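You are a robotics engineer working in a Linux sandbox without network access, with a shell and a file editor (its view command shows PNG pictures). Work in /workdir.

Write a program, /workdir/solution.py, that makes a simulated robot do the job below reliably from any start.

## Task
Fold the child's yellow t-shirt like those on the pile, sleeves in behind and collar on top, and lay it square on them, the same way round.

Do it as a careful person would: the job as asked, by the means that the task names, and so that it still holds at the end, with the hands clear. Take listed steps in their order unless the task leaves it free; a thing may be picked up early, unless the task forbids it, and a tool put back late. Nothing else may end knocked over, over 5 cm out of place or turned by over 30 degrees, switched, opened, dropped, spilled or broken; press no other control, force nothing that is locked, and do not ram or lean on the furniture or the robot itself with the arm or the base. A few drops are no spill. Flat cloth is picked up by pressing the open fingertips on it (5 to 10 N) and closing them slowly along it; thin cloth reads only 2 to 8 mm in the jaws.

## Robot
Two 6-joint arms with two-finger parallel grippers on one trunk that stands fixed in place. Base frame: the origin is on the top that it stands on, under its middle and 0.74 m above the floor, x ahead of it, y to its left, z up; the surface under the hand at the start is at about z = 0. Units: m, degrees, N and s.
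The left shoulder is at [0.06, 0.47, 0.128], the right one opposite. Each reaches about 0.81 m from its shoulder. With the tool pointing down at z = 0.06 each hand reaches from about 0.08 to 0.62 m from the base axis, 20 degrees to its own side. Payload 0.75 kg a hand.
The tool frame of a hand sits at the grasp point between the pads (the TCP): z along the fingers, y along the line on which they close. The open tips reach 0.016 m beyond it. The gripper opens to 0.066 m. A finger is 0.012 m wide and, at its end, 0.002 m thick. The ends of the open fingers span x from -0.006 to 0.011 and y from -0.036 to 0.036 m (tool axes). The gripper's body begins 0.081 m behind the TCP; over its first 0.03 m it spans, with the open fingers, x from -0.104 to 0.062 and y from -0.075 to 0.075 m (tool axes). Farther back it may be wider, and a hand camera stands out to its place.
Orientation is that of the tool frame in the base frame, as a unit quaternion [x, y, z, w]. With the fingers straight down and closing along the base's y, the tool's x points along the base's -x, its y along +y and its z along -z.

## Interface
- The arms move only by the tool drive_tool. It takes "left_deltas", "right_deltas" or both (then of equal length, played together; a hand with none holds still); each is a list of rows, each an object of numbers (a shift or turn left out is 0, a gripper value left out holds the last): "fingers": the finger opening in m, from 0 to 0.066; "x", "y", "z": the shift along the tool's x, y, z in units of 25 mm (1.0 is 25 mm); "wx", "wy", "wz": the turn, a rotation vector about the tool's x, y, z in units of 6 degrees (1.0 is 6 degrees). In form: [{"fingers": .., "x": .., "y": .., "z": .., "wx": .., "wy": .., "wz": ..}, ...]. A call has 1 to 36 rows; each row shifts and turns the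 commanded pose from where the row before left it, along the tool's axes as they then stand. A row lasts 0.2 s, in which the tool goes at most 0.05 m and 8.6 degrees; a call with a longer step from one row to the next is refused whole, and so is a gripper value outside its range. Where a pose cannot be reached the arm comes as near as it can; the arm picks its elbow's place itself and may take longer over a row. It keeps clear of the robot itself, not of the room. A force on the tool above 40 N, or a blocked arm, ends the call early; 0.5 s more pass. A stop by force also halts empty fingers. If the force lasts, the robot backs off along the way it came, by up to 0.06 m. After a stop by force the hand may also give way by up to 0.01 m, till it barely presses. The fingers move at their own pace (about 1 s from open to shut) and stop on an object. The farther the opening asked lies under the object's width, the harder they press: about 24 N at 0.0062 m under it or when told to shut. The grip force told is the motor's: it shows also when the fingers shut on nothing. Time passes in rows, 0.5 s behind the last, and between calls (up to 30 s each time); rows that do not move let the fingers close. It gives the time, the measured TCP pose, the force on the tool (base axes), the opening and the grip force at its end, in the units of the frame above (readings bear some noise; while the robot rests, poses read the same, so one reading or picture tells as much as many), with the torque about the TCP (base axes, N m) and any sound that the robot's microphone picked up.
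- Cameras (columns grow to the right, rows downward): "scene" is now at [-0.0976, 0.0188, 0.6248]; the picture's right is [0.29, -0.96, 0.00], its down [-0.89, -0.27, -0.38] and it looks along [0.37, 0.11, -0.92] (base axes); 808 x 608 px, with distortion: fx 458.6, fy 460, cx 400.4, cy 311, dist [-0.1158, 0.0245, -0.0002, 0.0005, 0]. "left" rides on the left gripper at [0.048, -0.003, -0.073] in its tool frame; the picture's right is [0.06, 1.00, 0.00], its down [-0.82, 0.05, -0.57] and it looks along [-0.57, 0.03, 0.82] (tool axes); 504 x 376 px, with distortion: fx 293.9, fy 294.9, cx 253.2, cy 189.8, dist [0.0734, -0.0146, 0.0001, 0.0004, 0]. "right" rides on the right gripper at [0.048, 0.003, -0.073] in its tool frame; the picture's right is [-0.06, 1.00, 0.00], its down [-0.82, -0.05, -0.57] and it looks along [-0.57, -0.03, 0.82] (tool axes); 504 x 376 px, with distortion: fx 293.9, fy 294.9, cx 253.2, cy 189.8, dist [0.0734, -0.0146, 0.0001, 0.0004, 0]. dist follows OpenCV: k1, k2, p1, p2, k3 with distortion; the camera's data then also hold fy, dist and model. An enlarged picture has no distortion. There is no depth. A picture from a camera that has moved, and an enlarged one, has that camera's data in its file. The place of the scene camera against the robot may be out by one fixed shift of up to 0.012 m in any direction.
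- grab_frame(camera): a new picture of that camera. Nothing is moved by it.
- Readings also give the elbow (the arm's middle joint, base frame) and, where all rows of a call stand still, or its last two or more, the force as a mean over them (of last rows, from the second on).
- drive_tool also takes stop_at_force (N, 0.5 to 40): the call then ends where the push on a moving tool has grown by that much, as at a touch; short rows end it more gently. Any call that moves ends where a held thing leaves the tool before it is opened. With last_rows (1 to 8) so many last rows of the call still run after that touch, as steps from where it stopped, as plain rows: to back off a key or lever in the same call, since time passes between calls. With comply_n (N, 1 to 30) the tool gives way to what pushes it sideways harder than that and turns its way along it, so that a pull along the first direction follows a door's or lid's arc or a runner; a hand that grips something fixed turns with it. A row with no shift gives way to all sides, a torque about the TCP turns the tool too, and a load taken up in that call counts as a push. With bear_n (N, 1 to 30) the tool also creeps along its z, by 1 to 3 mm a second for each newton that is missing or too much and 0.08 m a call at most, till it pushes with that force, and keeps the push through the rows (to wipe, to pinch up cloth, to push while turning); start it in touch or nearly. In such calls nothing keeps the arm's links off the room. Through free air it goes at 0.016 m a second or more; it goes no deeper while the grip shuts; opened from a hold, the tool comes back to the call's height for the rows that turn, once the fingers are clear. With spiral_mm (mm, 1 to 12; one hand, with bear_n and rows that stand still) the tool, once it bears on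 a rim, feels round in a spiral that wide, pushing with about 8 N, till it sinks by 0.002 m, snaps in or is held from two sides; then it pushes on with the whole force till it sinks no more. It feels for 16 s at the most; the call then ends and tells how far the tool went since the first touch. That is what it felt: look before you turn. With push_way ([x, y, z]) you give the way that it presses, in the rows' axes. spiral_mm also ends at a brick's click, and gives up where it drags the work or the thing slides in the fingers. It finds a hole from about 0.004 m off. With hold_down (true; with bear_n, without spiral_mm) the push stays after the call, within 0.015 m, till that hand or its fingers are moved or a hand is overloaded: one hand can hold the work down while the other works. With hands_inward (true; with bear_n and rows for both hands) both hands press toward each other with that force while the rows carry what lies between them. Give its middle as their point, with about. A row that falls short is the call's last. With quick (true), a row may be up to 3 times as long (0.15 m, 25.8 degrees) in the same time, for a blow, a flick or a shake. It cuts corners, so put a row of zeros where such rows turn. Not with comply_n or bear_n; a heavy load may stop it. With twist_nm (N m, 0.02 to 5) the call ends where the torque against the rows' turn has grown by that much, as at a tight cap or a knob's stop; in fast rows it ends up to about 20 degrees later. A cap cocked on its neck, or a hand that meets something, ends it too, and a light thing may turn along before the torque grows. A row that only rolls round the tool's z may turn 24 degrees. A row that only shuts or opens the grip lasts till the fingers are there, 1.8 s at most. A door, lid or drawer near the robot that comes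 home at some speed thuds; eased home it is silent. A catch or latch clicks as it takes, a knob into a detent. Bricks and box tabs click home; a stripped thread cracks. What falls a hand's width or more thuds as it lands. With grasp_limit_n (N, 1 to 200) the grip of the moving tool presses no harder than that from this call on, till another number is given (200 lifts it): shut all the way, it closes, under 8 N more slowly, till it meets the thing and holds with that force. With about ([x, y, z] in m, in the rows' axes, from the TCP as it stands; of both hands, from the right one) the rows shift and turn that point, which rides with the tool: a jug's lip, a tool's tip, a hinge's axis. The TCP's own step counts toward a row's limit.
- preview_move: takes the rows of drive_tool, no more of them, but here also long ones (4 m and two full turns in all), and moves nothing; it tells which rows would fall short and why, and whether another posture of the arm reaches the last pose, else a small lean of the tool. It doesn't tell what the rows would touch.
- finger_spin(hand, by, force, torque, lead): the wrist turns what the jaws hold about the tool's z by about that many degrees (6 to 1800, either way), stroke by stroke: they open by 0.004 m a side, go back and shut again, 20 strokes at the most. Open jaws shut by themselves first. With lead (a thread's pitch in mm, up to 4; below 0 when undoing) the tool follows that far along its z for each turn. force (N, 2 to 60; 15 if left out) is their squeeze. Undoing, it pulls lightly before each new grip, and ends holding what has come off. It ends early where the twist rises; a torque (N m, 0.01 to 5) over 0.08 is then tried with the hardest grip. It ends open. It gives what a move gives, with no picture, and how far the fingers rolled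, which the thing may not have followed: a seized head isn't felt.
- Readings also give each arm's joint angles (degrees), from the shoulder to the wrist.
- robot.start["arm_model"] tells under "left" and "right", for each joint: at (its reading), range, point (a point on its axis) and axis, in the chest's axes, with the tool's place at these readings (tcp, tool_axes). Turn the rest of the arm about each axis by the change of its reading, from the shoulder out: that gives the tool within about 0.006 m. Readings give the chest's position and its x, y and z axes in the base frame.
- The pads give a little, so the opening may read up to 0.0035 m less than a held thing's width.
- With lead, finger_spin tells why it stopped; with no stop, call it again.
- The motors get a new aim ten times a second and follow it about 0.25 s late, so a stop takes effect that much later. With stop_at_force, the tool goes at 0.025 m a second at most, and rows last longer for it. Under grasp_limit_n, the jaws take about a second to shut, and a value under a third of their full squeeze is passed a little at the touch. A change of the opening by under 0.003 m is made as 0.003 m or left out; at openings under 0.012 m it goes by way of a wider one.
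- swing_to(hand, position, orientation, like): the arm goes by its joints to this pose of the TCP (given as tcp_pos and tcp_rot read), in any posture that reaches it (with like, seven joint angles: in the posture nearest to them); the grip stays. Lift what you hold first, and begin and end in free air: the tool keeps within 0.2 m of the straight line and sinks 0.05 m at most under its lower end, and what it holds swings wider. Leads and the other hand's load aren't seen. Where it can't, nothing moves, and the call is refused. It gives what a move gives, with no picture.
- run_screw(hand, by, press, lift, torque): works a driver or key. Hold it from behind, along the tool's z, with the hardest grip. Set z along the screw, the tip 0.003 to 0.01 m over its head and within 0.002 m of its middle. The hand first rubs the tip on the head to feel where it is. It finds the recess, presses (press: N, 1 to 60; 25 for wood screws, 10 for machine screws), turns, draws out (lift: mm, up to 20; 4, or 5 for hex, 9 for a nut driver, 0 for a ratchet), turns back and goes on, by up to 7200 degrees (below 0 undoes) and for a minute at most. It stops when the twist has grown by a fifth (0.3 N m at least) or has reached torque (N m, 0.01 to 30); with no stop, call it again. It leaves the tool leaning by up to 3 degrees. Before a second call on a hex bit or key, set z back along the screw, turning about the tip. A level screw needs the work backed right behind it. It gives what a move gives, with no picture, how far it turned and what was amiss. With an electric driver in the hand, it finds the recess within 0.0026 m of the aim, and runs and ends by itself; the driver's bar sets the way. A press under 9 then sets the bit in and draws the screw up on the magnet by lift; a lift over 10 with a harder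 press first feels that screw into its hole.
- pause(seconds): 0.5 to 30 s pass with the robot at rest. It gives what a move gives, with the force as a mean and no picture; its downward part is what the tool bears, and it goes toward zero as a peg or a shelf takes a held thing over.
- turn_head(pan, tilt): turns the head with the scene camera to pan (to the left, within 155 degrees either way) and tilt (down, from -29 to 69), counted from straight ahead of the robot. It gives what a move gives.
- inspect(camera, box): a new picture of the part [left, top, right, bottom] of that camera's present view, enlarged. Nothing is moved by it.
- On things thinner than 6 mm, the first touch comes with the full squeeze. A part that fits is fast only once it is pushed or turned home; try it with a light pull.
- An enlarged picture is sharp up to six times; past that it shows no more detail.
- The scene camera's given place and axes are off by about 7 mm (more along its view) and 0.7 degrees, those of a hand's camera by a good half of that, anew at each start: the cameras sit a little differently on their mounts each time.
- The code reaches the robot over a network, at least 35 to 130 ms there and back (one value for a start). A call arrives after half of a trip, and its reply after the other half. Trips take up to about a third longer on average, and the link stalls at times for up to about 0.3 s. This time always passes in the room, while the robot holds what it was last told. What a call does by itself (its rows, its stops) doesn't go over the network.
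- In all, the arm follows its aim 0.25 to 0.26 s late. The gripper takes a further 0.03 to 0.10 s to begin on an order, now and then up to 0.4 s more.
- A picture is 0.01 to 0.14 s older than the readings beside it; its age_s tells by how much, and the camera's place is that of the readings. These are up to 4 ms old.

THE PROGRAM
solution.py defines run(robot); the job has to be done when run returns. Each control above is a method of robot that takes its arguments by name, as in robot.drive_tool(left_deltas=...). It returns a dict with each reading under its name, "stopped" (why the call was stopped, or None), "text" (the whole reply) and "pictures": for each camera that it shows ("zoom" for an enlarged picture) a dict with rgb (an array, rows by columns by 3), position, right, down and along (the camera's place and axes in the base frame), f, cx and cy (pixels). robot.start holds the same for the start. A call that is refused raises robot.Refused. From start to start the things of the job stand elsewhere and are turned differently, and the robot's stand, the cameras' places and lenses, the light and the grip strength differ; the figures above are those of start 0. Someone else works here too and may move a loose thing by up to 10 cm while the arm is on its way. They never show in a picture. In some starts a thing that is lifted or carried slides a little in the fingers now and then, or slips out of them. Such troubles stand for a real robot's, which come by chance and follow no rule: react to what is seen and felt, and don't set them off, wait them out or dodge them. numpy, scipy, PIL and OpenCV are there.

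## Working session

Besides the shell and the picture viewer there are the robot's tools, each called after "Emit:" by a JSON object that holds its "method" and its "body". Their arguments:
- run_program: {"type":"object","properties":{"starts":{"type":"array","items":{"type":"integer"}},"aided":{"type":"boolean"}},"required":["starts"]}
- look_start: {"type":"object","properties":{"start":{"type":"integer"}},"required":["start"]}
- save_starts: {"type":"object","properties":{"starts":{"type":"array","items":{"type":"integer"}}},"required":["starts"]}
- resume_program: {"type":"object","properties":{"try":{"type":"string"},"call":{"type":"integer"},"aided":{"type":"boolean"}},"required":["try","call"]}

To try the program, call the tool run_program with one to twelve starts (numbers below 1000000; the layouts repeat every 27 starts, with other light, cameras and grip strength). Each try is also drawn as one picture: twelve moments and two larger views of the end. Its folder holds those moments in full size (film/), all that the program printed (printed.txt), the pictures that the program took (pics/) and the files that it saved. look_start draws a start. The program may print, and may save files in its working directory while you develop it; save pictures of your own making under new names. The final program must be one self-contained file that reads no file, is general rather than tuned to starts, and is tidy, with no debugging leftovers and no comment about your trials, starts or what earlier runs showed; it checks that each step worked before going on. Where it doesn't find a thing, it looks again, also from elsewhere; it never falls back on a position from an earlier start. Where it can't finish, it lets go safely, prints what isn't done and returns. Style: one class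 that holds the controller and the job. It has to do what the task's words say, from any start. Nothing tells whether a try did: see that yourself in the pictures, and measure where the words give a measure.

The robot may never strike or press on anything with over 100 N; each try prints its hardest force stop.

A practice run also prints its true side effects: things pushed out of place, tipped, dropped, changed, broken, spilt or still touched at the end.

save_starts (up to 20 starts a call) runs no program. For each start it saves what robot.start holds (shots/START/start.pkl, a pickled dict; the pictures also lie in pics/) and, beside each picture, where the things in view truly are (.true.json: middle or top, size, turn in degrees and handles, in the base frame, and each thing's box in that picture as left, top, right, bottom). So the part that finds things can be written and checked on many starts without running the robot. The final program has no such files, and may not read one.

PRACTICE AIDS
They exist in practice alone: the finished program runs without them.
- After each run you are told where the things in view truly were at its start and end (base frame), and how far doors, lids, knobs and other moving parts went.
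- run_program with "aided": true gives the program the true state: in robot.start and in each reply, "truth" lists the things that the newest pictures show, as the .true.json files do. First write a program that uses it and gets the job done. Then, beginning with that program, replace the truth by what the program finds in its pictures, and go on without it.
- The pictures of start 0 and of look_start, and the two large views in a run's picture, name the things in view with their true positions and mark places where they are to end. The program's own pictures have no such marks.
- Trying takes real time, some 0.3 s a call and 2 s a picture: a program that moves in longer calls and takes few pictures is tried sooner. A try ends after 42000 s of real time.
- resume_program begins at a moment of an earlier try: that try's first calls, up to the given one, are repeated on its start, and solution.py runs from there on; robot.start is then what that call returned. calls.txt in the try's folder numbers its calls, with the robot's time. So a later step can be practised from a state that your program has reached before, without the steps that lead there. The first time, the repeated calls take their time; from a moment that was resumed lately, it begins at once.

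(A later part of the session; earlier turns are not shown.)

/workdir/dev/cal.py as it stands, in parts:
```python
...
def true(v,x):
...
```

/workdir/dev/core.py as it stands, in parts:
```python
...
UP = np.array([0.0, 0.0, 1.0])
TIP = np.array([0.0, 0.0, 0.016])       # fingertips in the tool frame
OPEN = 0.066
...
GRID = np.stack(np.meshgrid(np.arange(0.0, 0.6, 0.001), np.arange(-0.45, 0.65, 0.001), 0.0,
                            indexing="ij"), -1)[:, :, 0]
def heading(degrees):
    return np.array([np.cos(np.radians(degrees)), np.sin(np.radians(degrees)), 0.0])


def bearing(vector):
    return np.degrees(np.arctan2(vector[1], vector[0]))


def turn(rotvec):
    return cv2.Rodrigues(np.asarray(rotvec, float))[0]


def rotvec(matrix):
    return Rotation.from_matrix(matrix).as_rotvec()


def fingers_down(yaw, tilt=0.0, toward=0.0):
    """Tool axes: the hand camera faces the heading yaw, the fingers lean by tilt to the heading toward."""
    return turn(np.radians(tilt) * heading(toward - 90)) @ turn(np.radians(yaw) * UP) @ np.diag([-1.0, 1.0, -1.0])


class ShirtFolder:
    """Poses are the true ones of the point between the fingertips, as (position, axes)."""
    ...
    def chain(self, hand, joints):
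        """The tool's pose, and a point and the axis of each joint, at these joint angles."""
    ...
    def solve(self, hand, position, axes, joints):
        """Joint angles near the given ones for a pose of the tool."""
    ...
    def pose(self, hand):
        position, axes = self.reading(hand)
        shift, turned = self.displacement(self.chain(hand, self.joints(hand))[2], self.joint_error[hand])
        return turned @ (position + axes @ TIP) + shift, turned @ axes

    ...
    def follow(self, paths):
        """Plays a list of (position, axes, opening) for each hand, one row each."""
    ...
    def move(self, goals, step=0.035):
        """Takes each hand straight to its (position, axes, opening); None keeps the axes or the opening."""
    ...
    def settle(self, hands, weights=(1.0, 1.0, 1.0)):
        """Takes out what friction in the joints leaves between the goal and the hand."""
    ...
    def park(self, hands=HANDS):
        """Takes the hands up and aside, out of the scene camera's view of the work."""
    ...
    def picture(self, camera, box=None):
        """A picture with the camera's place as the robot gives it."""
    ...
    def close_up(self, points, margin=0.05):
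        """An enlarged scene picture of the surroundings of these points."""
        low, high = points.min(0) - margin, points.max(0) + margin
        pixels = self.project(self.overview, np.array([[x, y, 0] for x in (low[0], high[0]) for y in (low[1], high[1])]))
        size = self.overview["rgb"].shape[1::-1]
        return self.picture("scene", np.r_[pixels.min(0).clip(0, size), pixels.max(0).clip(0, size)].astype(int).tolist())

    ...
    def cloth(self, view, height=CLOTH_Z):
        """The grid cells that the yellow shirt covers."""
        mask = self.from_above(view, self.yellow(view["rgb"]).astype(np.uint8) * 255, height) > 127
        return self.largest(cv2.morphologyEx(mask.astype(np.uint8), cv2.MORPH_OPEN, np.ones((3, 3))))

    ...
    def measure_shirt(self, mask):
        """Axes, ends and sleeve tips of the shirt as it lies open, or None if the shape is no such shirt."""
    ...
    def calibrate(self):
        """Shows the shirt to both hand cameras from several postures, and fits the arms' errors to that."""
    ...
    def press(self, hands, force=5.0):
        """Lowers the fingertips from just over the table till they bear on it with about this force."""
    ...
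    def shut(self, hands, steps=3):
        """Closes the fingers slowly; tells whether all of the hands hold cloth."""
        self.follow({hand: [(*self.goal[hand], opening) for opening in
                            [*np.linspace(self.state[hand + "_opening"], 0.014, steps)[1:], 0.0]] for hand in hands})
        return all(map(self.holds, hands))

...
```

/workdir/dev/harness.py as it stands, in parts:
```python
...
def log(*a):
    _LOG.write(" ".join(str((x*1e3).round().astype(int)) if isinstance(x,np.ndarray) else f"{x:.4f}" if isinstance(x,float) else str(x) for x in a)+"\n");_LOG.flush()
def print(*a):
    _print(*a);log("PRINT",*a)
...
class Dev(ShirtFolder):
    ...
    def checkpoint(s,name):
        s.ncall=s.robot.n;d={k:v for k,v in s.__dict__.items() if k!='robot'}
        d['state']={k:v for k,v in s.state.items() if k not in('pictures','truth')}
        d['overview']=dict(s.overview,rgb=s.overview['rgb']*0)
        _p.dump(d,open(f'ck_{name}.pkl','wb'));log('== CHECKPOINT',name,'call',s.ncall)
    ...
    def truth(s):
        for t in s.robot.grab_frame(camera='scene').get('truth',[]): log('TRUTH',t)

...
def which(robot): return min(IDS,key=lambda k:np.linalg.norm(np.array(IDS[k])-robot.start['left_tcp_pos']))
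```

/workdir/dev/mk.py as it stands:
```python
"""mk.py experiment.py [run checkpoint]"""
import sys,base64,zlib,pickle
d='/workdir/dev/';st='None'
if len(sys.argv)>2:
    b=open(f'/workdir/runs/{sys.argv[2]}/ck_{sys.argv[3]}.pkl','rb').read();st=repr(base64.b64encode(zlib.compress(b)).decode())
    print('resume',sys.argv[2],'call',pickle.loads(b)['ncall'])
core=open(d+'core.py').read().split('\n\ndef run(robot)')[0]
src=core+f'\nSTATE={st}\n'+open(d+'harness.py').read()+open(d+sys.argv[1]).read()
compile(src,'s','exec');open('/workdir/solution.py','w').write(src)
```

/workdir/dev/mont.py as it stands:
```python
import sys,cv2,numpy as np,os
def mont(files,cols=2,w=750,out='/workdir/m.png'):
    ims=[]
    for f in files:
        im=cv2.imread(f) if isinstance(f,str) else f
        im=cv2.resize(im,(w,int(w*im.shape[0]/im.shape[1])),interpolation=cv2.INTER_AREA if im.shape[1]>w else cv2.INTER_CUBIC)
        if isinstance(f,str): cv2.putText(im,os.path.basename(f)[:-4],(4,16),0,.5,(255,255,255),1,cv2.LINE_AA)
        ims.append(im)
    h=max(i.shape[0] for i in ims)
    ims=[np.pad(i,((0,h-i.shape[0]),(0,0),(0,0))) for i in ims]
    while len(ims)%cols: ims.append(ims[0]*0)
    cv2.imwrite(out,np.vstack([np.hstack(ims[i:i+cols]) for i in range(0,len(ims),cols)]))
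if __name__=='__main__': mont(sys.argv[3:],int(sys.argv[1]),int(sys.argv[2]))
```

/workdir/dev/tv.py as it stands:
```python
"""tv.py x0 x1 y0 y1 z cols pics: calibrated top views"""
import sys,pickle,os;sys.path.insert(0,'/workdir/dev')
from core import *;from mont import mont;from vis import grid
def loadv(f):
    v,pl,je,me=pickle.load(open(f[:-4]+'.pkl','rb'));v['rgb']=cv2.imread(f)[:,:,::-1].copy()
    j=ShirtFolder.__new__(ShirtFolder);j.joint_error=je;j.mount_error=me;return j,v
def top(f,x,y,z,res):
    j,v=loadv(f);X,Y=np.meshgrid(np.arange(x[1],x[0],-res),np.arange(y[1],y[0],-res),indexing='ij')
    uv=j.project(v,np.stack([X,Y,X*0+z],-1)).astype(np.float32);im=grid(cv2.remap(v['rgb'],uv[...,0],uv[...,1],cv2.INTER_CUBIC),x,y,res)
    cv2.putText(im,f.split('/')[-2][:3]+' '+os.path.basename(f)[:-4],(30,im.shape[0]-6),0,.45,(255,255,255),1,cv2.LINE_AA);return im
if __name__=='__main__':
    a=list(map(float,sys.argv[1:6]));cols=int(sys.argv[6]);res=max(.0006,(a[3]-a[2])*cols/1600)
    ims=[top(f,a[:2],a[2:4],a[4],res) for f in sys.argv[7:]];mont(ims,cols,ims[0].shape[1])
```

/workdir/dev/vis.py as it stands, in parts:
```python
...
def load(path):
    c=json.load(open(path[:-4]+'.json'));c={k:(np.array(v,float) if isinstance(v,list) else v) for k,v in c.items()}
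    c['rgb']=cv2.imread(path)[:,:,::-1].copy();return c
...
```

Emit:
{"method": "run_program", "body": {"starts": [0,1,2,3,4,5,6,7], "aided": true}}

```text
start 0: the program ran to its end; ended at 84 s after 65 calls; force stops 0; side effects: none; picture: runs/013_start0/film.png
truly, at the start (base frame, m): yellow t-shirt middle [0.241, 0.02, 0.002], its own corners (two of the hem, then the upper outer ends) [[0.424, 0.155, 0.002], [0.423, -0.114, 0.005], [0.154, -0.189, 0.003], [0.154, 0.229, 0.003]], the middle of its top edge [0.081, 0.02, 0.002], 100% lying open; folded pink t-shirt middle [0.295, 0.366, 0.03], turned 113.0 degrees; folded teal t-shirt middle [0.295, 0.369, 0.01], turned 110.0 degrees
truly, at the end (base frame, m): yellow t-shirt middle [0.239, 0.015, 0.007], its own corners (two of the hem, then the upper outer ends) [[0.421, 0.094, 0.007], [0.419, -0.047, 0.009], [0.165, 0.027, 0.029], [0.17, -0.029, 0.011]], the middle of its top edge [0.078, 0.018, 0.002], 60% lying open; folded pink t-shirt middle [0.295, 0.366, 0.03], turned 113.0 degrees; folded teal t-shirt middle [0.295, 0.369, 0.01], turned 110.0 degrees

start 1: the program ran to its end; ended at 84 s after 64 calls; force stops 0; side effects: none; picture: runs/013_start1/film.png
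truly, at the start (base frame, m): yellow t-shirt middle [0.241, 0.02, 0.002], its own corners (two of the hem, then the upper outer ends) [[0.424, 0.155, 0.002], [0.423, -0.114, 0.005], [0.154, -0.189, 0.003], [0.154, 0.229, 0.003]], the middle of its top edge [0.081, 0.02, 0.002], 100% lying open; folded pink t-shirt middle [0.255, 0.354, 0.03], turned 64.0 degrees; folded teal t-shirt middle [0.262, 0.362, 0.01], turned 62.0 degrees
truly, at the end (base frame, m): yellow t-shirt middle [0.239, 0.038, 0.005], its own corners (two of the hem, then the upper outer ends) [[0.419, 0.156, 0.002], [0.421, -0.047, 0.008], [0.178, 0.016, 0.026], [0.151, 0.219, 0.003]], the middle of its top edge [0.079, 0.018, 0.002], 84% lying open; folded pink t-shirt middle [0.255, 0.354, 0.03], turned 64.0 degrees; folded teal t-shirt middle [0.262, 0.362, 0.01], turned 62.0 degrees

start 2: the program crashed; ended at 65 s after 54 calls; force stops 0; side effects: none; picture: runs/013_start2/film.png
truly, at the start (base frame, m): yellow t-shirt middle [0.241, 0.02, 0.002], its own corners (two of the hem, then the upper outer ends) [[0.423, 0.155, 0.002], [0.424, -0.114, 0.005], [0.154, -0.189, 0.003], [0.153, 0.229, 0.003]], the middle of its top edge [0.081, 0.02, 0.002], 100% lying open; folded pink t-shirt middle [0.312, 0.305, 0.03], turned 93.0 degrees; folded teal t-shirt middle [0.313, 0.313, 0.01], turned 91.0 degrees
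truly, at the end (base frame, m): yellow t-shirt middle [0.246, 0.005, 0.006], its own corners (two of the hem, then the upper outer ends) [[0.434, 0.099, 0.012], [0.418, -0.113, 0.004], [0.146, -0.176, 0.003], [0.159, 0.009, 0.009]], the middle of its top edge [0.085, 0.036, 0.002], 80% lying open; folded pink t-shirt middle [0.312, 0.305, 0.03], turned 93.0 degrees; folded teal t-shirt middle [0.313, 0.313, 0.01], turned 91.0 degrees
Traceback (most recent call last):
  File "solution.py", line 453, in run
    f(-1,*v);s.checkpoint('two')
    ~^^^^^^^
  File "solution.py", line 402, in near
    A=C[np.argmax(C@heading(yaw+15*side))];B=C[np.argmax(C@heading(yaw-75*side))];log('tip',tip,A,B)
        ~~~~~~~~~^^^^^^^^^^^^^^^^^^^^^^^^
ValueError: attempt to get argmax of an empty sequence

start 3: the program crashed; ended at 52 s after 39 calls; force stops 0; side effects: none; picture: runs/013_start3/film.png
truly, at the start (base frame, m): yellow t-shirt middle [0.241, 0.02, 0.002], its own corners (two of the hem, then the upper outer ends) [[0.424, 0.155, 0.002], [0.423, -0.114, 0.005], [0.154, -0.189, 0.003], [0.154, 0.229, 0.003]], the middle of its top edge [0.081, 0.02, 0.002], 100% lying open; folded pink t-shirt middle [0.28, 0.391, 0.03], turned 115.0 degrees; folded teal t-shirt middle [0.279, 0.394, 0.01], turned 112.0 degrees
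truly, at the end (base frame, m): yellow t-shirt middle [0.241, 0.02, 0.002], its own corners (two of the hem, then the upper outer ends) [[0.424, 0.155, 0.002], [0.423, -0.114, 0.005], [0.154, -0.189, 0.003], [0.154, 0.229, 0.003]], the middle of its top edge [0.081, 0.02, 0.002], 100% lying open; folded pink t-shirt middle [0.28, 0.391, 0.03], turned 115.0 degrees; folded teal t-shirt middle [0.279, 0.394, 0.01], turned 112.0 degrees
Traceback (most recent call last):
  File "solution.py", line 452, in run
    f(1,*v);s.checkpoint('one')
    ~^^^^^^
  File "solution.py", line 402, in near
    A=C[np.argmax(C@heading(yaw+15*side))];B=C[np.argmax(C@heading(yaw-75*side))];log('tip',tip,A,B)
        ~~~~~~~~~^^^^^^^^^^^^^^^^^^^^^^^^
ValueError: attempt to get argmax of an empty sequence

start 4: the program crashed; ended at 49 s after 39 calls; force stops 0; side effects: none; picture: runs/013_start4/film.png
truly, at the start (base frame, m): yellow t-shirt middle [0.241, 0.02, 0.002], its own corners (two of the hem, then the upper outer ends) [[0.423, 0.155, 0.002], [0.424, -0.114, 0.005], [0.154, -0.189, 0.003], [0.153, 0.229, 0.003]], the middle of its top edge [0.081, 0.02, 0.002], 100% lying open; folded pink t-shirt middle [0.275, 0.416, 0.03], turned 65.0 degrees; folded teal t-shirt middle [0.282, 0.425, 0.01], turned 62.0 degrees
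truly, at the end (base frame, m): yellow t-shirt middle [0.241, 0.02, 0.002], its own corners (two of the hem, then the upper outer ends) [[0.423, 0.155, 0.002], [0.424, -0.114, 0.005], [0.154, -0.189, 0.003], [0.153, 0.229, 0.003]], the middle of its top edge [0.081, 0.02, 0.002], 100% lying open; folded pink t-shirt middle [0.275, 0.416, 0.03], turned 65.0 degrees; folded teal t-shirt middle [0.282, 0.425, 0.01], turned 62.0 degrees
Traceback (most recent call last):
  File "solution.py", line 452, in run
    f(1,*v);s.checkpoint('one')
    ~^^^^^^
  File "solution.py", line 402, in near
    A=C[np.argmax(C@heading(yaw+15*side))];B=C[np.argmax(C@heading(yaw-75*side))];log('tip',tip,A,B)
        ~~~~~~~~~^^^^^^^^^^^^^^^^^^^^^^^^
ValueError: attempt to get argmax of an empty sequence

start 5: the program crashed; ended at 50 s after 39 calls; force stops 0; side effects: none; picture: runs/013_start5/film.png
truly, at the start (base frame, m): yellow t-shirt middle [0.241, 0.02, 0.002], its own corners (two of the hem, then the upper outer ends) [[0.424, 0.155, 0.002], [0.423, -0.114, 0.005], [0.154, -0.189, 0.003], [0.154, 0.229, 0.003]], the middle of its top edge [0.081, 0.02, 0.002], 100% lying open; folded pink t-shirt middle [0.247, 0.363, 0.03], turned 126.0 degrees; folded teal t-shirt middle [0.246, 0.374, 0.01], turned 123.0 degrees
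truly, at the end (base frame, m): yellow t-shirt middle [0.241, 0.02, 0.002], its own corners (two of the hem, then the upper outer ends) [[0.424, 0.155, 0.002], [0.423, -0.114, 0.005], [0.154, -0.189, 0.003], [0.154, 0.229, 0.003]], the middle of its top edge [0.081, 0.02, 0.002], 100% lying open; folded pink t-shirt middle [0.247, 0.363, 0.03], turned 126.0 degrees; folded teal t-shirt middle [0.246, 0.374, 0.01], turned 123.0 degrees
Traceback (most recent call last):
  File "solution.py", line 452, in run
    f(1,*v);s.checkpoint('one')
    ~^^^^^^
  File "solution.py", line 402, in near
    A=C[np.argmax(C@heading(yaw+15*side))];B=C[np.argmax(C@heading(yaw-75*side))];log('tip',tip,A,B)
        ~~~~~~~~~^^^^^^^^^^^^^^^^^^^^^^^^
ValueError: attempt to get argmax of an empty sequence

start 6: the program ran to its end; ended at 101 s after 65 calls; force stops 0; side effects: none; picture: runs/013_start6/film.png
truly, at the start (base frame, m): yellow t-shirt middle [0.241, 0.02, 0.002], its own corners (two of the hem, then the upper outer ends) [[0.423, 0.155, 0.002], [0.424, -0.114, 0.005], [0.154, -0.189, 0.003], [0.153, 0.229, 0.003]], the middle of its top edge [0.081, 0.02, 0.002], 100% lying open; folded pink t-shirt middle [0.298, 0.396, 0.03], turned 106.0 degrees; folded teal t-shirt middle [0.298, 0.399, 0.01], turned 103.0 degrees
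truly, at the end (base frame, m): yellow t-shirt middle [0.239, 0.02, 0.008], its own corners (two of the hem, then the upper outer ends) [[0.421, 0.087, 0.006], [0.42, -0.046, 0.007], [0.146, 0.03, 0.034], [0.144, 0.023, 0.017]], the middle of its top edge [0.08, 0.022, 0.002], 56% lying open; folded pink t-shirt middle [0.298, 0.396, 0.03], turned 106.0 degrees; folded teal t-shirt middle [0.298, 0.399, 0.01], turned 103.0 degrees

start 7: the program ran to its end; ended at 106 s after 71 calls; force stops 0; side effects: none; picture: runs/013_start7/film.png
truly, at the start (base frame, m): yellow t-shirt middle [0.241, 0.02, 0.002], its own corners (two of the hem, then the upper outer ends) [[0.423, 0.155, 0.002], [0.424, -0.114, 0.005], [0.154, -0.189, 0.003], [0.153, 0.229, 0.003]], the middle of its top edge [0.081, 0.02, 0.002], 100% lying open; folded pink t-shirt middle [0.306, 0.344, 0.03], turned 112.0 degrees; folded teal t-shirt middle [0.306, 0.347, 0.01], turned 109.0 degrees
truly, at the end (base frame, m): yellow t-shirt middle [0.24, 0.018, 0.007], its own corners (two of the hem, then the upper outer ends) [[0.418, 0.083, 0.007], [0.418, -0.042, 0.007], [0.158, 0.069, 0.02], [0.161, -0.033, 0.015]], the middle of its top edge [0.08, 0.018, 0.002], 55% lying open; folded pink t-shirt middle [0.306, 0.344, 0.03], turned 112.0 degrees; folded teal t-shirt middle [0.306, 0.347, 0.01], turned 109.0 degrees
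```

```bash
cd /workdir; for s in 0 1 2 6 7; do grep -E "^\(|FINAL|edge|shut|tip|>>" runs/013_start$s/log.txt | cut -c1-130; done; python3 dev/tv.py 0.04 .45 -.14 .16 .005 5 $(for s in 0 1 2 6 7; do ls runs/013_start$s/$(grep -B1 FINAL runs/013_start$s/log.txt | grep pic | head -1 | awk '{print $2}').png; done; for s in 0 1 2 6 7; do ls runs/013_start$s/p*_s.png | tail -1; done); cp m.png c.png; python3 dev/mont.py 4 400 runs/013_start0/p{18,19,20}*png runs/013_start3/p18*png runs/013_start2/p{18,19,20}*png runs/013_start1/p19*png
```

```text
(0, 0.03, -0.003, 0)
tip [164 238   0] [166 236   0] [228 199   0]
#44 shut l t59 r251 [172 215   1] e [ 2 -9  9] F [-1.0, 1.6, 17.2] op 5.0 
edge [79 81 82 83 53  0  0  0] other [136 203 186 164   0   0   0   0]
FINAL [79 82 83 85 88 89 91 95] other [136 203 186 164 126 128 129 129]
tip [ 162 -195    0] [ 156 -182    0] [ 220 -146    0]
#58 shut r t76 r438 [ 161 -163    1] e [ 1  7 10] F [-0.6, -2.7, 14.6] op 2.5 
edge [82 84 84 84  0  0  0  0] other [66 70  0  0  0  0  0  0]
FINAL [84 86 87 86 87 89 90 89] other [66 70 72 76 80 82 87 92]
(0, 0.028, 0.007, 0)
tip [155 238   0] [153 236   0] [218 197   0]
#44 shut l t59 r223 [158 207   1] e [ 1 -8 10] F [-2.3, 2.8, 21.7] op 2.9 
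   >> stopped in row 3 (left hand): the held thing left the tool; the commanded pose is now the measured one
edge [141 203 201 117 120 138 137 137] other [136 204 190 167 128 128 128 129]
FINAL [141 203 206 182 139 138 137 137] other [136 204 190 167 128 128 129 129]
tip [ 157 -194    0] [ 151 -187    0] [ 206 -155    0]
#57 shut r t75 r430 [ 156 -158    3] e [1 8 5] F [-0.6, -4.7, 22.2] op 2.2 
edge [82 85 83 83  0  0  0  0] other [138 200 195 171 132   0   0   0]
FINAL [83 86 85 85 86 88 89 90] other [138 200 195 171 132 132 133 134]
(0.5, 0.032, -0.004, 30)
tip [157 237   0] [159 238   0] [232 192   0]
#45 shut l t54 r105 [191 196   1] e [ 1 -9  9] F [-2.6, 0.3, 15.2] op 3.4 
edge [67 81 76 79 83  0  0  0] other [133 201 184 162 126 127 129 131]
FINAL [67 81 76 81 86 89 94 97] other [133 201 184 162 126 127 129 131]
('slide',)
tip [156 238   0] [156 237   0]
#44 shut r t65 r187 [161 234   7] e [ 3  5 12] F [0.1, -2.8, 7.5] op 3.5 
edge [79 80 81 82 83 87 88 88] other [134 204 191  35 128 128 128 129]
FINAL [79 80 81 82 85 88 88 89] other [134 204 191 167 128 128 128 129]
tip [ 161 -195    0] [ 155 -185    0]
#58 shut l t90 r464 [ 158 -178    3] e [ 1 -1 10] F [-0.7, 4.6, 6.5] op 3.3 
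edge [70 72 73 73 77 80 81 83] other [72 73  7 59 60 84 85 86]
FINAL [72 73 75 77 80 81 83 84] other [72 74 75 77 80 83 85 86]
('rake',)
tip [169 233   0] [167 232   0]
#44 shut r t60 r111 [174 227   6] e [ 5  2 13] F [-1.8, -8.1, 6.5] op 2.3 
edge [77 77 77 77 77 79 80 81] other [135 204 193  36 129 129 130 129]
FINAL [76 77 76 77 78 81 81 82] other [135 205 193 170 129 129 129 129]
tip [ 163 -199    0] [ 158 -193    0]
#61 shut l t90 r457 [ 162 -189    4] e [ 2 -3 11] F [0.7, -2.5, 7.6] op 3.5 
edge [75 75 76 75 76 77 78 77] other [67 57  4 48 48 76 78 79]
FINAL [76 75 77 76 77 78 80 78] other [67 69 69 71 73 76 78 79]
```

View /workdir/c.png

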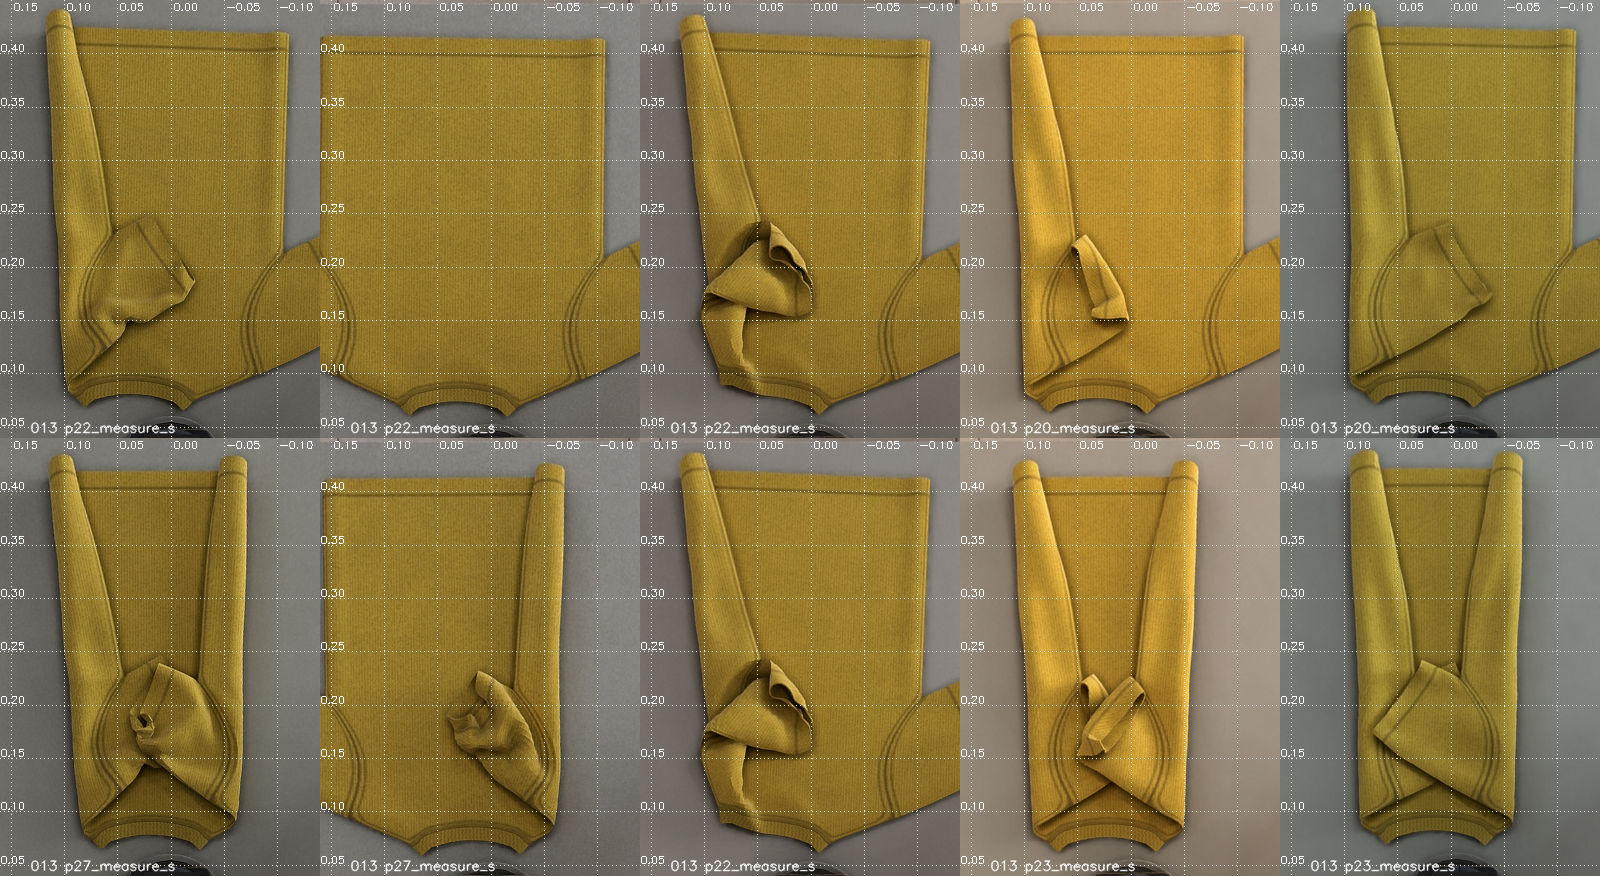

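View /workdir/m.png

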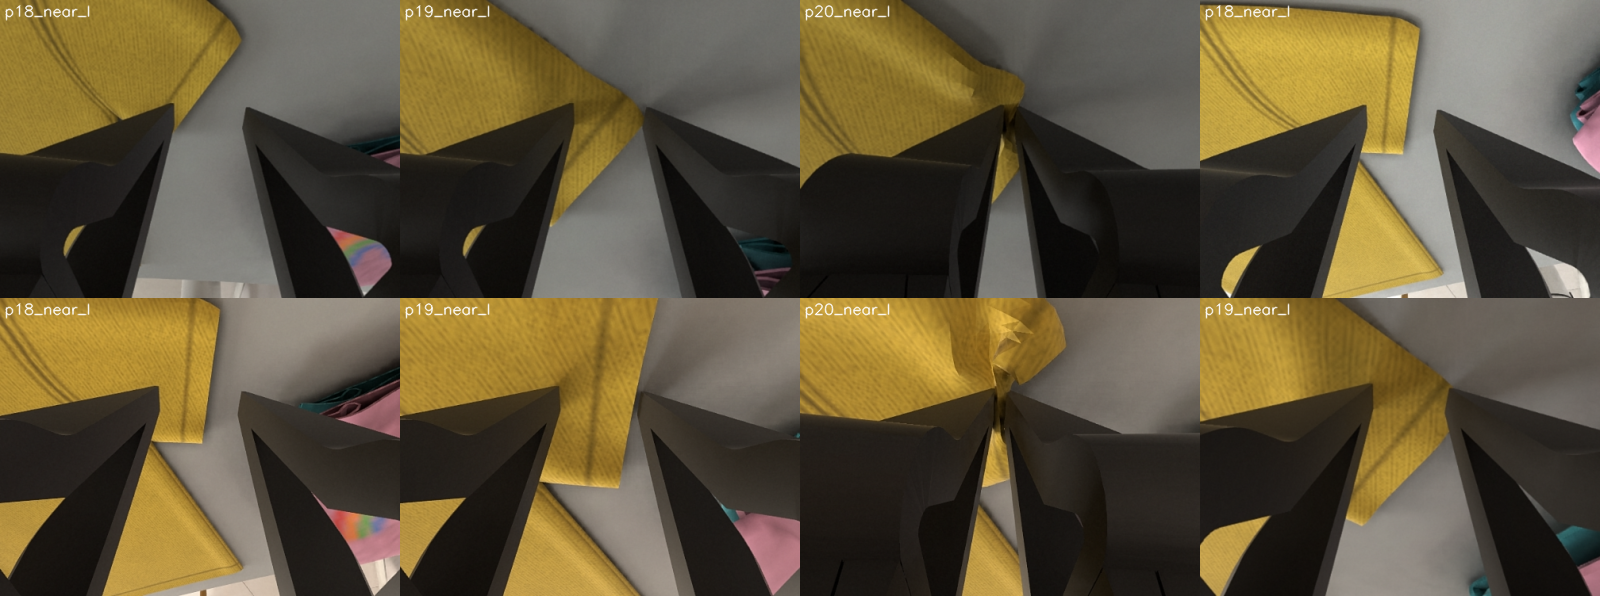

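```bash
cd /workdir; ls runs/012_start2/film; python3 dev/mont.py 2 780 $(ls runs/012_start2/film/* | tail -4); python3 - <<'E'
import pickle,re
for s in (0,2,4,5):
    d=pickle.load(open(f'/workdir/runs/012_start{s}/ck_two.pkl','rb'))['state'];print(d['left_joint angles'],d['left_elbow'],d['left_tcp_pos'])
E
```

```text
00_0s.png
01_3s.png
02_19s.png
03_24s.png
04_34s.png
05_40s.png
06_51s.png
07_61s.png
08_67s.png
09_75s.png
10_91s.png
11_94s.png
[29.4, -8.7, 0.0, 94.8, 5.4, 96.1, -2.2] [0.0719, 0.4629, 0.434] [0.3167, 0.3036, 0.2554]
[57.6, -22.4, 0.0, 143.8, 66.6, 22.8, -74.1] [0.028, 0.5201, 0.4279] [0.1808, 0.1468, 0.1495]
[56.8, -22.8, 0.0, 144.4, 68.1, 24.3, -77.8] [0.026, 0.521, 0.4279] [0.1788, 0.1494, 0.149]
[32.1, -8.4, 0.0, 94.2, -0.8, 94.3, -7.8] [0.073, 0.4619, 0.4339] [0.3273, 0.3051, 0.2554]
```

View /workdir/m.png

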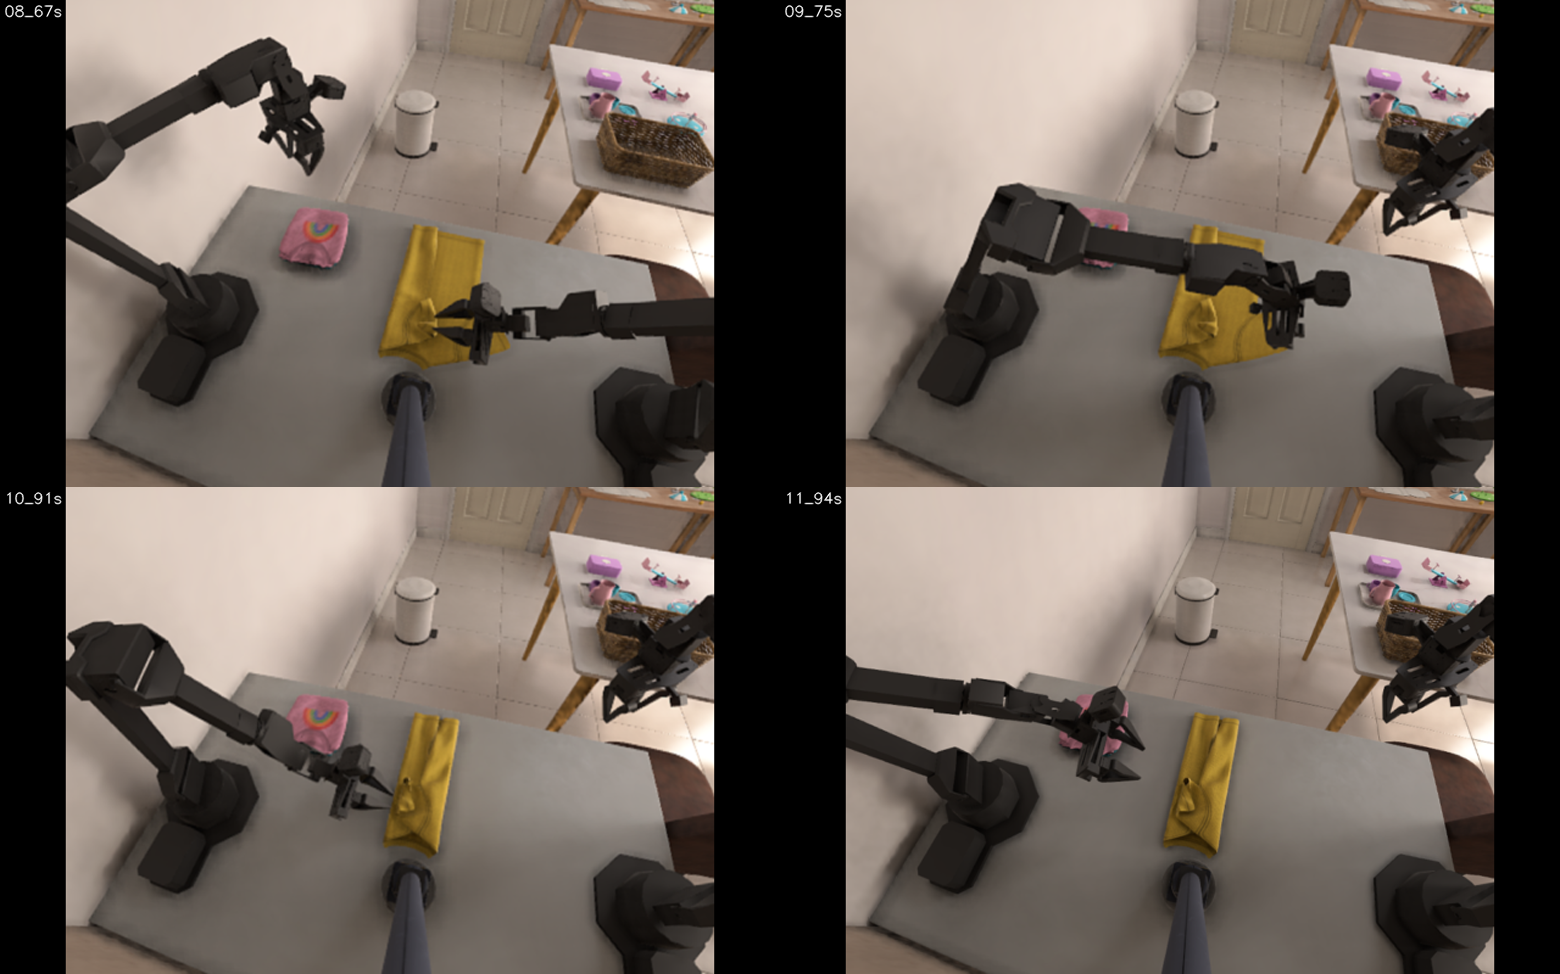

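```bash
cd /workdir/dev; cat >> core.py <<'E'

    @staticmethod
    def arch(start, end, height, rows, bulge=np.zeros(3)):
        """Points of an arched path, with the part of the way that each has come."""
        parts = np.linspace(0, 1, rows + 1)[1:]
        parts = (parts + (1 - np.cos(np.pi * parts)) / 2) / 2
        lift = UP * (height - (start[2] + end[2]) / 2) + bulge
        return [(start + (end - start) * part + lift * np.sin(np.pi * part), part) for part in parts]

    def look(self):
        return self.close_up(np.array([[.06, -.16, 0], [.44, .2, 0]]), .03)

    def fold_side(self, side):
        hand = "right" if side > 0 else "left"
        along, out = self.shirt["along"], side * self.shirt["across"]
        yaw = bearing(out)
        way, tip = heading(yaw + 15 * side), self.shirt["tips"][side]

        def lean(tilt):
            return fingers_down(yaw, tilt, yaw)

        self.move({hand: (tip - 0.008 * way + 0.1 * UP, lean(40), 0.03)}, 0.04)
        self.move({hand: (tip - 0.008 * way + 0.05 * UP, None, None)}, 0.025)
        near = GRID[self.cloth(self.picture(hand))]
        near = near[np.linalg.norm(near - tip, axis=1) < 0.04]
        grip = near[np.argmax(near @ way)] - 0.008 * way
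        self.trim[hand] = (self.goal[hand][0] - self.pose(hand)[0]) * [1, 1, 0]
        self.move({hand: (grip + 0.025 * UP, None, None)}, 0.015)
        self.move({hand: (grip - 0.004 * UP, None, None)}, 0.01)
        self.press([hand])
        self.shut([hand], 1)
        self.trim[hand] = np.zeros(3)
        end = grip - 0.192 * out - 0.002 * along
        self.follow({hand: [(point, lean(40 + 20 * part), 0.0)
                            for point, part in self.arch(grip + 0.008 * UP, end + 0.035 * UP, 0.1, 14, 0.02 * along)]})
        self.move({hand: (end + 0.035 * UP, None, OPEN)})
        self.move({hand: (end + 0.075 * UP, lean(35), None)}, 0.02)
        self.move({hand: (end + 0.065 * UP + 0.04 * out, None, 0.02)}, 0.02)
        self.move({hand: (end + 0.023 * UP + 0.03 * out, None, None)}, 0.02)
        self.move({hand: (end + 0.023 * UP - 0.06 * out, None, None)}, 0.015)
        self.move({hand: (end + 0.09 * UP - 0.06 * out, lean(15), None)}, 0.025)
        self.park([hand])
E
cat > g1.py <<'E'
class X(Dev):
    def strip(s,name,z=.008):
        v=s.look();m=s.cloth(v,z);P=GRID[m];c,sz,a=cv2.minAreaRect(P[:,:2].astype(np.float32));a=(a+45)%90-45
        al,ac=heading(a),heading(a+90);u,w=P@al,P@ac
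        st=np.linspace(u.min()+.03,u.max()-.02,8);L=np.array([w[abs(u-t)<.003].max() for t in st]);R=np.array([w[abs(u-t)<.003].min() for t in st])
        k,_=np.polyfit(st,(L+R)/2,1);a+=np.degrees(k);al,ac=heading(a),heading(a+90);u,w=P@al,P@ac
        mid=np.median(w);far=u[abs(w-mid)<.015].max()
        log(name,'angle',a,'near',u.min(),'far',far,u.max(),'mid',mid,'width',L-R)
        return al,ac,al*u.min()+ac*mid,al*far+ac*mid,(L-R)[-1]
    def half(s,kind,H):
        al,ac,collar,hem,W=s.strip('STRIP');y=bearing(al);n=np.linalg.norm(hem-collar)
        if kind=='edge': G={'left':(hem-.011*al,lambda t:fingers_down(y-90,0,y),.03,.02)};drag=.05
        if kind=='straddle': G={'left':(hem-.009*al,lambda t:fingers_down(y,35-5*t,y),.03,.045)};drag=.07
        if kind=='twox': G={h:(hem-.013*al+sg*(W/2-.016)*ac,lambda t,sg=sg:fingers_down(y+sg*90,15,y-sg*90),.036,.022) for h,sg in(('left',1),('right',-1))};drag=.05
        if kind=='twoy': G={h:(hem-.012*al+sg*(W/2-.016)*ac,lambda t,sg=sg:turn(np.radians(17)*al*-sg)@fingers_down(y,20,y),.046,.04) for h,sg in(('left',1),('right',-1))};drag=.06
        s.move({h:(g[0]+.09*UP,g[1](0),g[2]) for h,g in G.items()},.04)
        s.move({h:(g[0]+.04*UP,None,None) for h,g in G.items()},.02);s.settle(G,(1,1,0))
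        s.move({h:(g[0]+(.004 if kind=='twoy' else -.001)*UP,None,None) for h,g in G.items()},.012)
        s.press(G,4);s.picture('left');log('held',s.shut(G,1));s.picture('left')
        for h in G: s.trim[h][:]=0
        s.move({h:(g[0]+.012*UP+drag*al,None,None) for h,g in G.items()},.015)
        if kind=='edge': pass
        P={h:[(p,g[1](t),0.) for p,t in s.arch(g[0]+drag*al+.012*UP,g[0]-((g[0]-collar)@al-drag-.012-g[3])*al+.04*UP,H,20)] for h,g in G.items()}
        s.follow({h:p[:10] for h,p in P.items()});s.look()
        s.follow({h:p[10:] for h,p in P.items()});s.look()
        s.move({h:(s.goal[h][0],None,.045) for h in G})
        s.move({h:(s.goal[h][0]-.02*al+.07*UP,None,None) for h in G},.02)
        s.park(G)
    def transfer(s,tilt,w,pile):
        al,ac,near,far,W=s.strip('PACK',.015);y=bearing(al);h='left'
        R=fingers_down(y-90,tilt,y+180);close=R[:,1]*np.sign(R[:,1]@al)
        low=far+.004*al;b=low-close*w/2
        s.move({h:(b+.09*UP,R,w)},.04);s.move({h:(b+.045*UP,None,None)},.02);s.settle([h],(1,1,0))
        s.move({h:(b-.001*UP,None,None)},.012);s.press([h],3);s.picture(h)
        if tilt:
            g=s.goal[h][0];e=g+close*w/2*[0,0,1]-.006*al
            s.follow({h:[(g+(e-g)*t,R,w*(1-t)) for t in(.25,.5,.72,1)]});s.follow({h:[(e,R,0.)]})
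        else: s.shut([h],1)
        s.picture(h);s.trim[h][:]=0;p=s.goal[h][0]*[1,1,0]
        s.follow({h:[(p+.01*UP+UP*.22*np.sin(t)-al*.09*(1-np.cos(t)),fingers_down(y-90,tilt*(1-t/1.57),y+180),0.) for t in np.linspace(0,1.57,11)[1:]]})
        s.picture('scene')
        A=heading(pile['yaw']-90);ya=bearing(A);c=np.array(pile['centre'])*[1,1,0]
        s.move({h:(np.array([.27,.12,.25]),fingers_down(y+10),None)},.03)
        s.move({h:(np.array([.27,.14,.25]),fingers_down(ya+90),None)},.03);s.picture('scene')
        s.move({h:(c-.075*A+.25*UP,fingers_down(ya+90,35,ya+180),None)},.025);s.picture('scene')
        P=[(c+A*(-.075+.155*np.sin(t)**1.3)+UP*(.062+.165*np.cos(t)),fingers_down(ya+90,35+15*t/1.57,ya+180),0.) for t in np.linspace(0,1.57,13)]
        s.follow({h:P[:6]});s.picture('scene');s.follow({h:P[6:]});s.close_up(c[None],.17)
        s.move({h:(s.goal[h][0],None,.03)})
        s.move({h:(s.goal[h][0]+.04*A+.01*UP,None,None)},.012)
        s.move({h:(s.goal[h][0]+.1*UP,fingers_down(ya+90),None)},.03)
        s.move({h:(np.array([.4,.1,.25]),fingers_down(0),None)},.04);s.close_up(c[None],.17)
V={0:('edge',.14,0,.05),1:('straddle',.14,30,.05),2:('twox',.14,30,.05),3:('twoy',.14,0,.05),4:('edge',.09,30,.06),5:('straddle',.09,0,.06),6:('twox',.09,0,.06),7:('twoy',.09,30,.06),8:('twox',.12,15,.05),9:('edge',.12,15,.05)}
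def run(robot):
    s=X(robot);v=V[which(robot)];log(v)
    pile=[t for t in robot.start['truth'] if 'pink' in t['name']][0]
    s.state=s.robot.turn_head(pan=15,tilt=56);s.park();s.overview=s.picture('scene')
    log('misfit',s.calibrate())
    s.shirt=s.measure_shirt(s.cloth(s.close_up(GRID[s.cloth(s.overview)])))
    s.fold_side(1);s.fold_side(-1);s.checkpoint('two')
    s.half(*v[:2]);s.checkpoint('half')
    s.transfer(*v[2:],pile);s.truth()
E
python3 - <<'E'
import json,glob
print(open(glob.glob('/workdir/shots/0/pics/*scene*.true.json')[0]).read()[:1500])
E
cat > t8.py <<'E'
from t6 import *
S=pickle.load(open('../shots/0/start.pkl','rb'));j=ShirtFolder(types.SimpleNamespace(start=S))
def trace(h,poses,show=True):
    q=np.radians(S[h+'_joint angles']);p0,R0,_=j.chain(h,q);p0=p0+R0@TIP;worst=0;out=[]
    for p,R in poses:
        p=np.array(p,float);sw=rotvec(R@R0.T)
        for t in np.linspace(0,1,12)[1:]:
            Rt=turn(sw*t)@R0;q=j.solve(h,p0+(p-p0)*t-Rt@TIP,Rt,q);P,A,hg=j.chain(h,q);worst=max(worst,hg[3,0,1])
        p0,R0=p,R;out.append((np.degrees(q),hg[3,0,1]))
        if show: print((p*1e3).round(),np.degrees(q).round(),'elbow y',round(hg[3,0,1],3),'miss',round(np.linalg.norm(P+A@TIP-p),3))
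    return out
if __name__=='__main__':
  for c,ya in(([.247,.363,0],36),([.255,.354,0],-26),([.275,.416,0],-25),([.312,.305,0],3)):
    c=np.array(c);A=heading(ya);print(c,ya)
    trace('left',[([.28,.02,.01],fingers_down(-90,30,180)),([.19,.02,.23],fingers_down(-90)),([.27,.12,.25],fingers_down(10)),([.27,.14,.25],fingers_down(ya+90)),(c-.075*A+.25*UP,fingers_down(ya+90,35,ya+180)),(c+.025*A+.18*UP,fingers_down(ya+90,42,ya+180)),(c+.08*A+.06*UP,fingers_down(ya+90,50,ya+180))])
  trace('left',[([.47,.02,.01],fingers_down(-90)),([.14,.02,.04],fingers_down(-90))])
  trace('left',[([.47,.08,.01],fingers_down(90,15,-90)),([.14,.08,.04],fingers_down(90,15,-90))])
  trace('right',[([.47,-.04,.01],fingers_down(-90,15,90)),([.14,-.04,.04],fingers_down(-90,15,90))])
  print(turn(np.radians(17)*heading(0)*-1)@fingers_down(0,20,0)[:,2])
E
python3 t8.py
```

```text
{"time_s": 0.0, "things": [{"name": "yellow t-shirt", "centre": [0.241, 0.02, 0.002], "corners": [[0.154, 0.229, 0.003], [0.154, -0.189, 0.003], [0.423, -0.114, 0.005], [0.424, 0.155, 0.002]], "top_z": 0.008, "own_corners": [[0.424, 0.155, 0.002], [0.423, -0.114, 0.005], [0.154, -0.189, 0.003], [0.154, 0.229, 0.003]], "lies_open": 1.0, "neck": [0.081, 0.02, 0.002], "box": [304, 153, 587, 377]}, {"name": "folded pink t-shirt", "centre": [0.295, 0.366, 0.03], "size": [0.163, 0.178, 0.02], "yaw": 113.0, "tilt": 0, "foot_top_z": [0.02, 0.04], "box": [207, 130, 307, 220]}, {"name": "folded teal t-shirt", "centre": [0.295, 0.369, 0.01], "size": [0.163, 0.178, 0.02], "yaw": 110.0, "tilt": 0, "foot_top_z": [-0.002, 0.022], "box": [208, 202, 303, 223]}]}
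[0.2 0.4 0. ] 36
[280.  20.  10.] [ 54.  50.   0.  56.  24.  93. -39.] elbow y 0.254 miss 0.0
[190.  20. 230.] [ 74.  24.   0.  53.  -0. 103. -16.] elbow y 0.301 miss 0.0
[270. 120. 250.] [ 59.  10.   0.  69.   0. 100.  69.] elbow y 0.373 miss 0.0
[270. 140. 250.] [ 58.   7.   0.  74.   0.  99. 184.] elbow y 0.39 miss 0.0
[186. 319. 250.] [ 19. -23.   0. 113.  30. 109. 150.] elbow y 0.49 miss 0.0
[267. 378. 180.] [  1.  -4.   0. 112.  25. 106. 127.] elbow y 0.469 miss 0.0
[312. 410.  60.] [ -6.  20.   0. 110.  23.  95. 113.] elbow y 0.485 miss 0.0
[0.3 0.4 0. ] -26
[280.  20.  10.] [ 54.  50.   0.  56.  24.  93. -39.] elbow y 0.254 miss 0.0
[190.  20. 230.] [ 74.  24.   0.  53.  -0. 103. -16.] elbow y 0.301 miss 0.0
[270. 120. 250.] [ 59.  10.   0.  69.   0. 100.  69.] elbow y 0.373 miss 0.0
[270. 140. 250.] [ 58.   7.   0.  74.   0.  99. 121.] elbow y 0.39 miss 0.0
[188. 387. 250.] [ 30. -16.   0. 107.   3. 124.  95.] elbow y 0.482 miss 0.0
[277. 343. 180.] [ 29.   9.   0.  96.   2. 118.  93.] elbow y 0.419 miss 0.0
[327. 319.  60.] [ 28.  33.   0.  87.   2. 110.  92.] elbow y 0.37 miss 0.0
[0.3 0.4 0. ] -25
[280.  20.  10.] [ 54.  50.   0.  56.  24.  93. -39.] elbow y 0.254 miss 0.0
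[190.  20. 230.] [ 74.  24.   0.  53.  -0. 103. -16.] elbow y 0.301 miss 0.0
[270. 120. 250.] [ 59.  10.   0.  69.   0. 100.  69.] elbow y 0.373 miss 0.0
[270. 140. 250.] [ 58.   7.   0.  74.   0.  99. 122.] elbow y 0.39 miss 0.0
[207. 448. 250.] [ 16. -17.   0. 108.  -6. 123.  79.] elbow y 0.478 miss 0.0
[298. 405. 180.] [ 19.   8.   0.  97.  -5. 117.  83.] elbow y 0.438 miss 0.0
[348. 382.  60.] [ 20.  31.   0.  89.  -4. 109.  85.] elbow y 0.4 miss 0.0
[0.3 0.3 0. ] 3
[280.  20.  10.] [ 54.  50.   0.  56.  24.  93. -39.] elbow y 0.254 miss 0.0
[190.  20. 230.] [ 74.  24.   0.  53.  -0. 103. -16.] elbow y 0.301 miss 0.0
[270. 120. 250.] [ 59.  10.   0.  69.   0. 100.  69.] elbow y 0.373 miss 0.0
[270. 140. 250.] [ 58.   7.   0.  74.   0.  99. 151.] elbow y 0.39 miss 0.0
[237. 301. 250.] [ 28.  -3.   0.  94.  20. 119. 126.] elbow y 0.45 miss 0.0
[337. 306. 180.] [ 20.  19.   0.  81.  18. 118. 116.] elbow y 0.417 miss 0.0
[392. 309.  60.] [ 17.  41.   0.  71.  17. 115. 110.] elbow y 0.399 miss 0.0
[470.  20.  10.] [ 48.  66.   0.  18.  -0.  95. -42.] elbow y 0.249 miss 0.01
[140.  20.  40.] [ 80.  25.   0.  88.  -0.  67. -10.] elbow y 0.291 miss 0.0
[470.  80.  10.] [ 39.  42.   0.  67.  13.  63. 124.] elbow y 0.316 miss 0.0
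[140.  80.  40.] [ 77.   7.   0. 117.   5.  41. 163.] elbow y 0.376 miss 0.0
[470. -40.  10.] [ 42.  48.   0.  55.  12.  67. 129.] elbow y -0.293 miss 0.0
[140. -40.  40.] [ 78.  13.   0. 108.   5.  44. 165.] elbow y -0.346 miss 0.0
[ 0.3 -0.3 -0.9]
```

```bash
cd /workdir/dev; sed -i 's/lambda t:fingers_down(y-90,0,y),.03,.02/lambda t:fingers_down(y-90,20,y-90),.03,.02/; s/np.array(\[.27,.14,.25\]),fingers_down(ya+90)/np.array([.28,.16,.25]),fingers_down(75)/' g1.py; python3 mk.py g1.py
```

```text
(no output)
```

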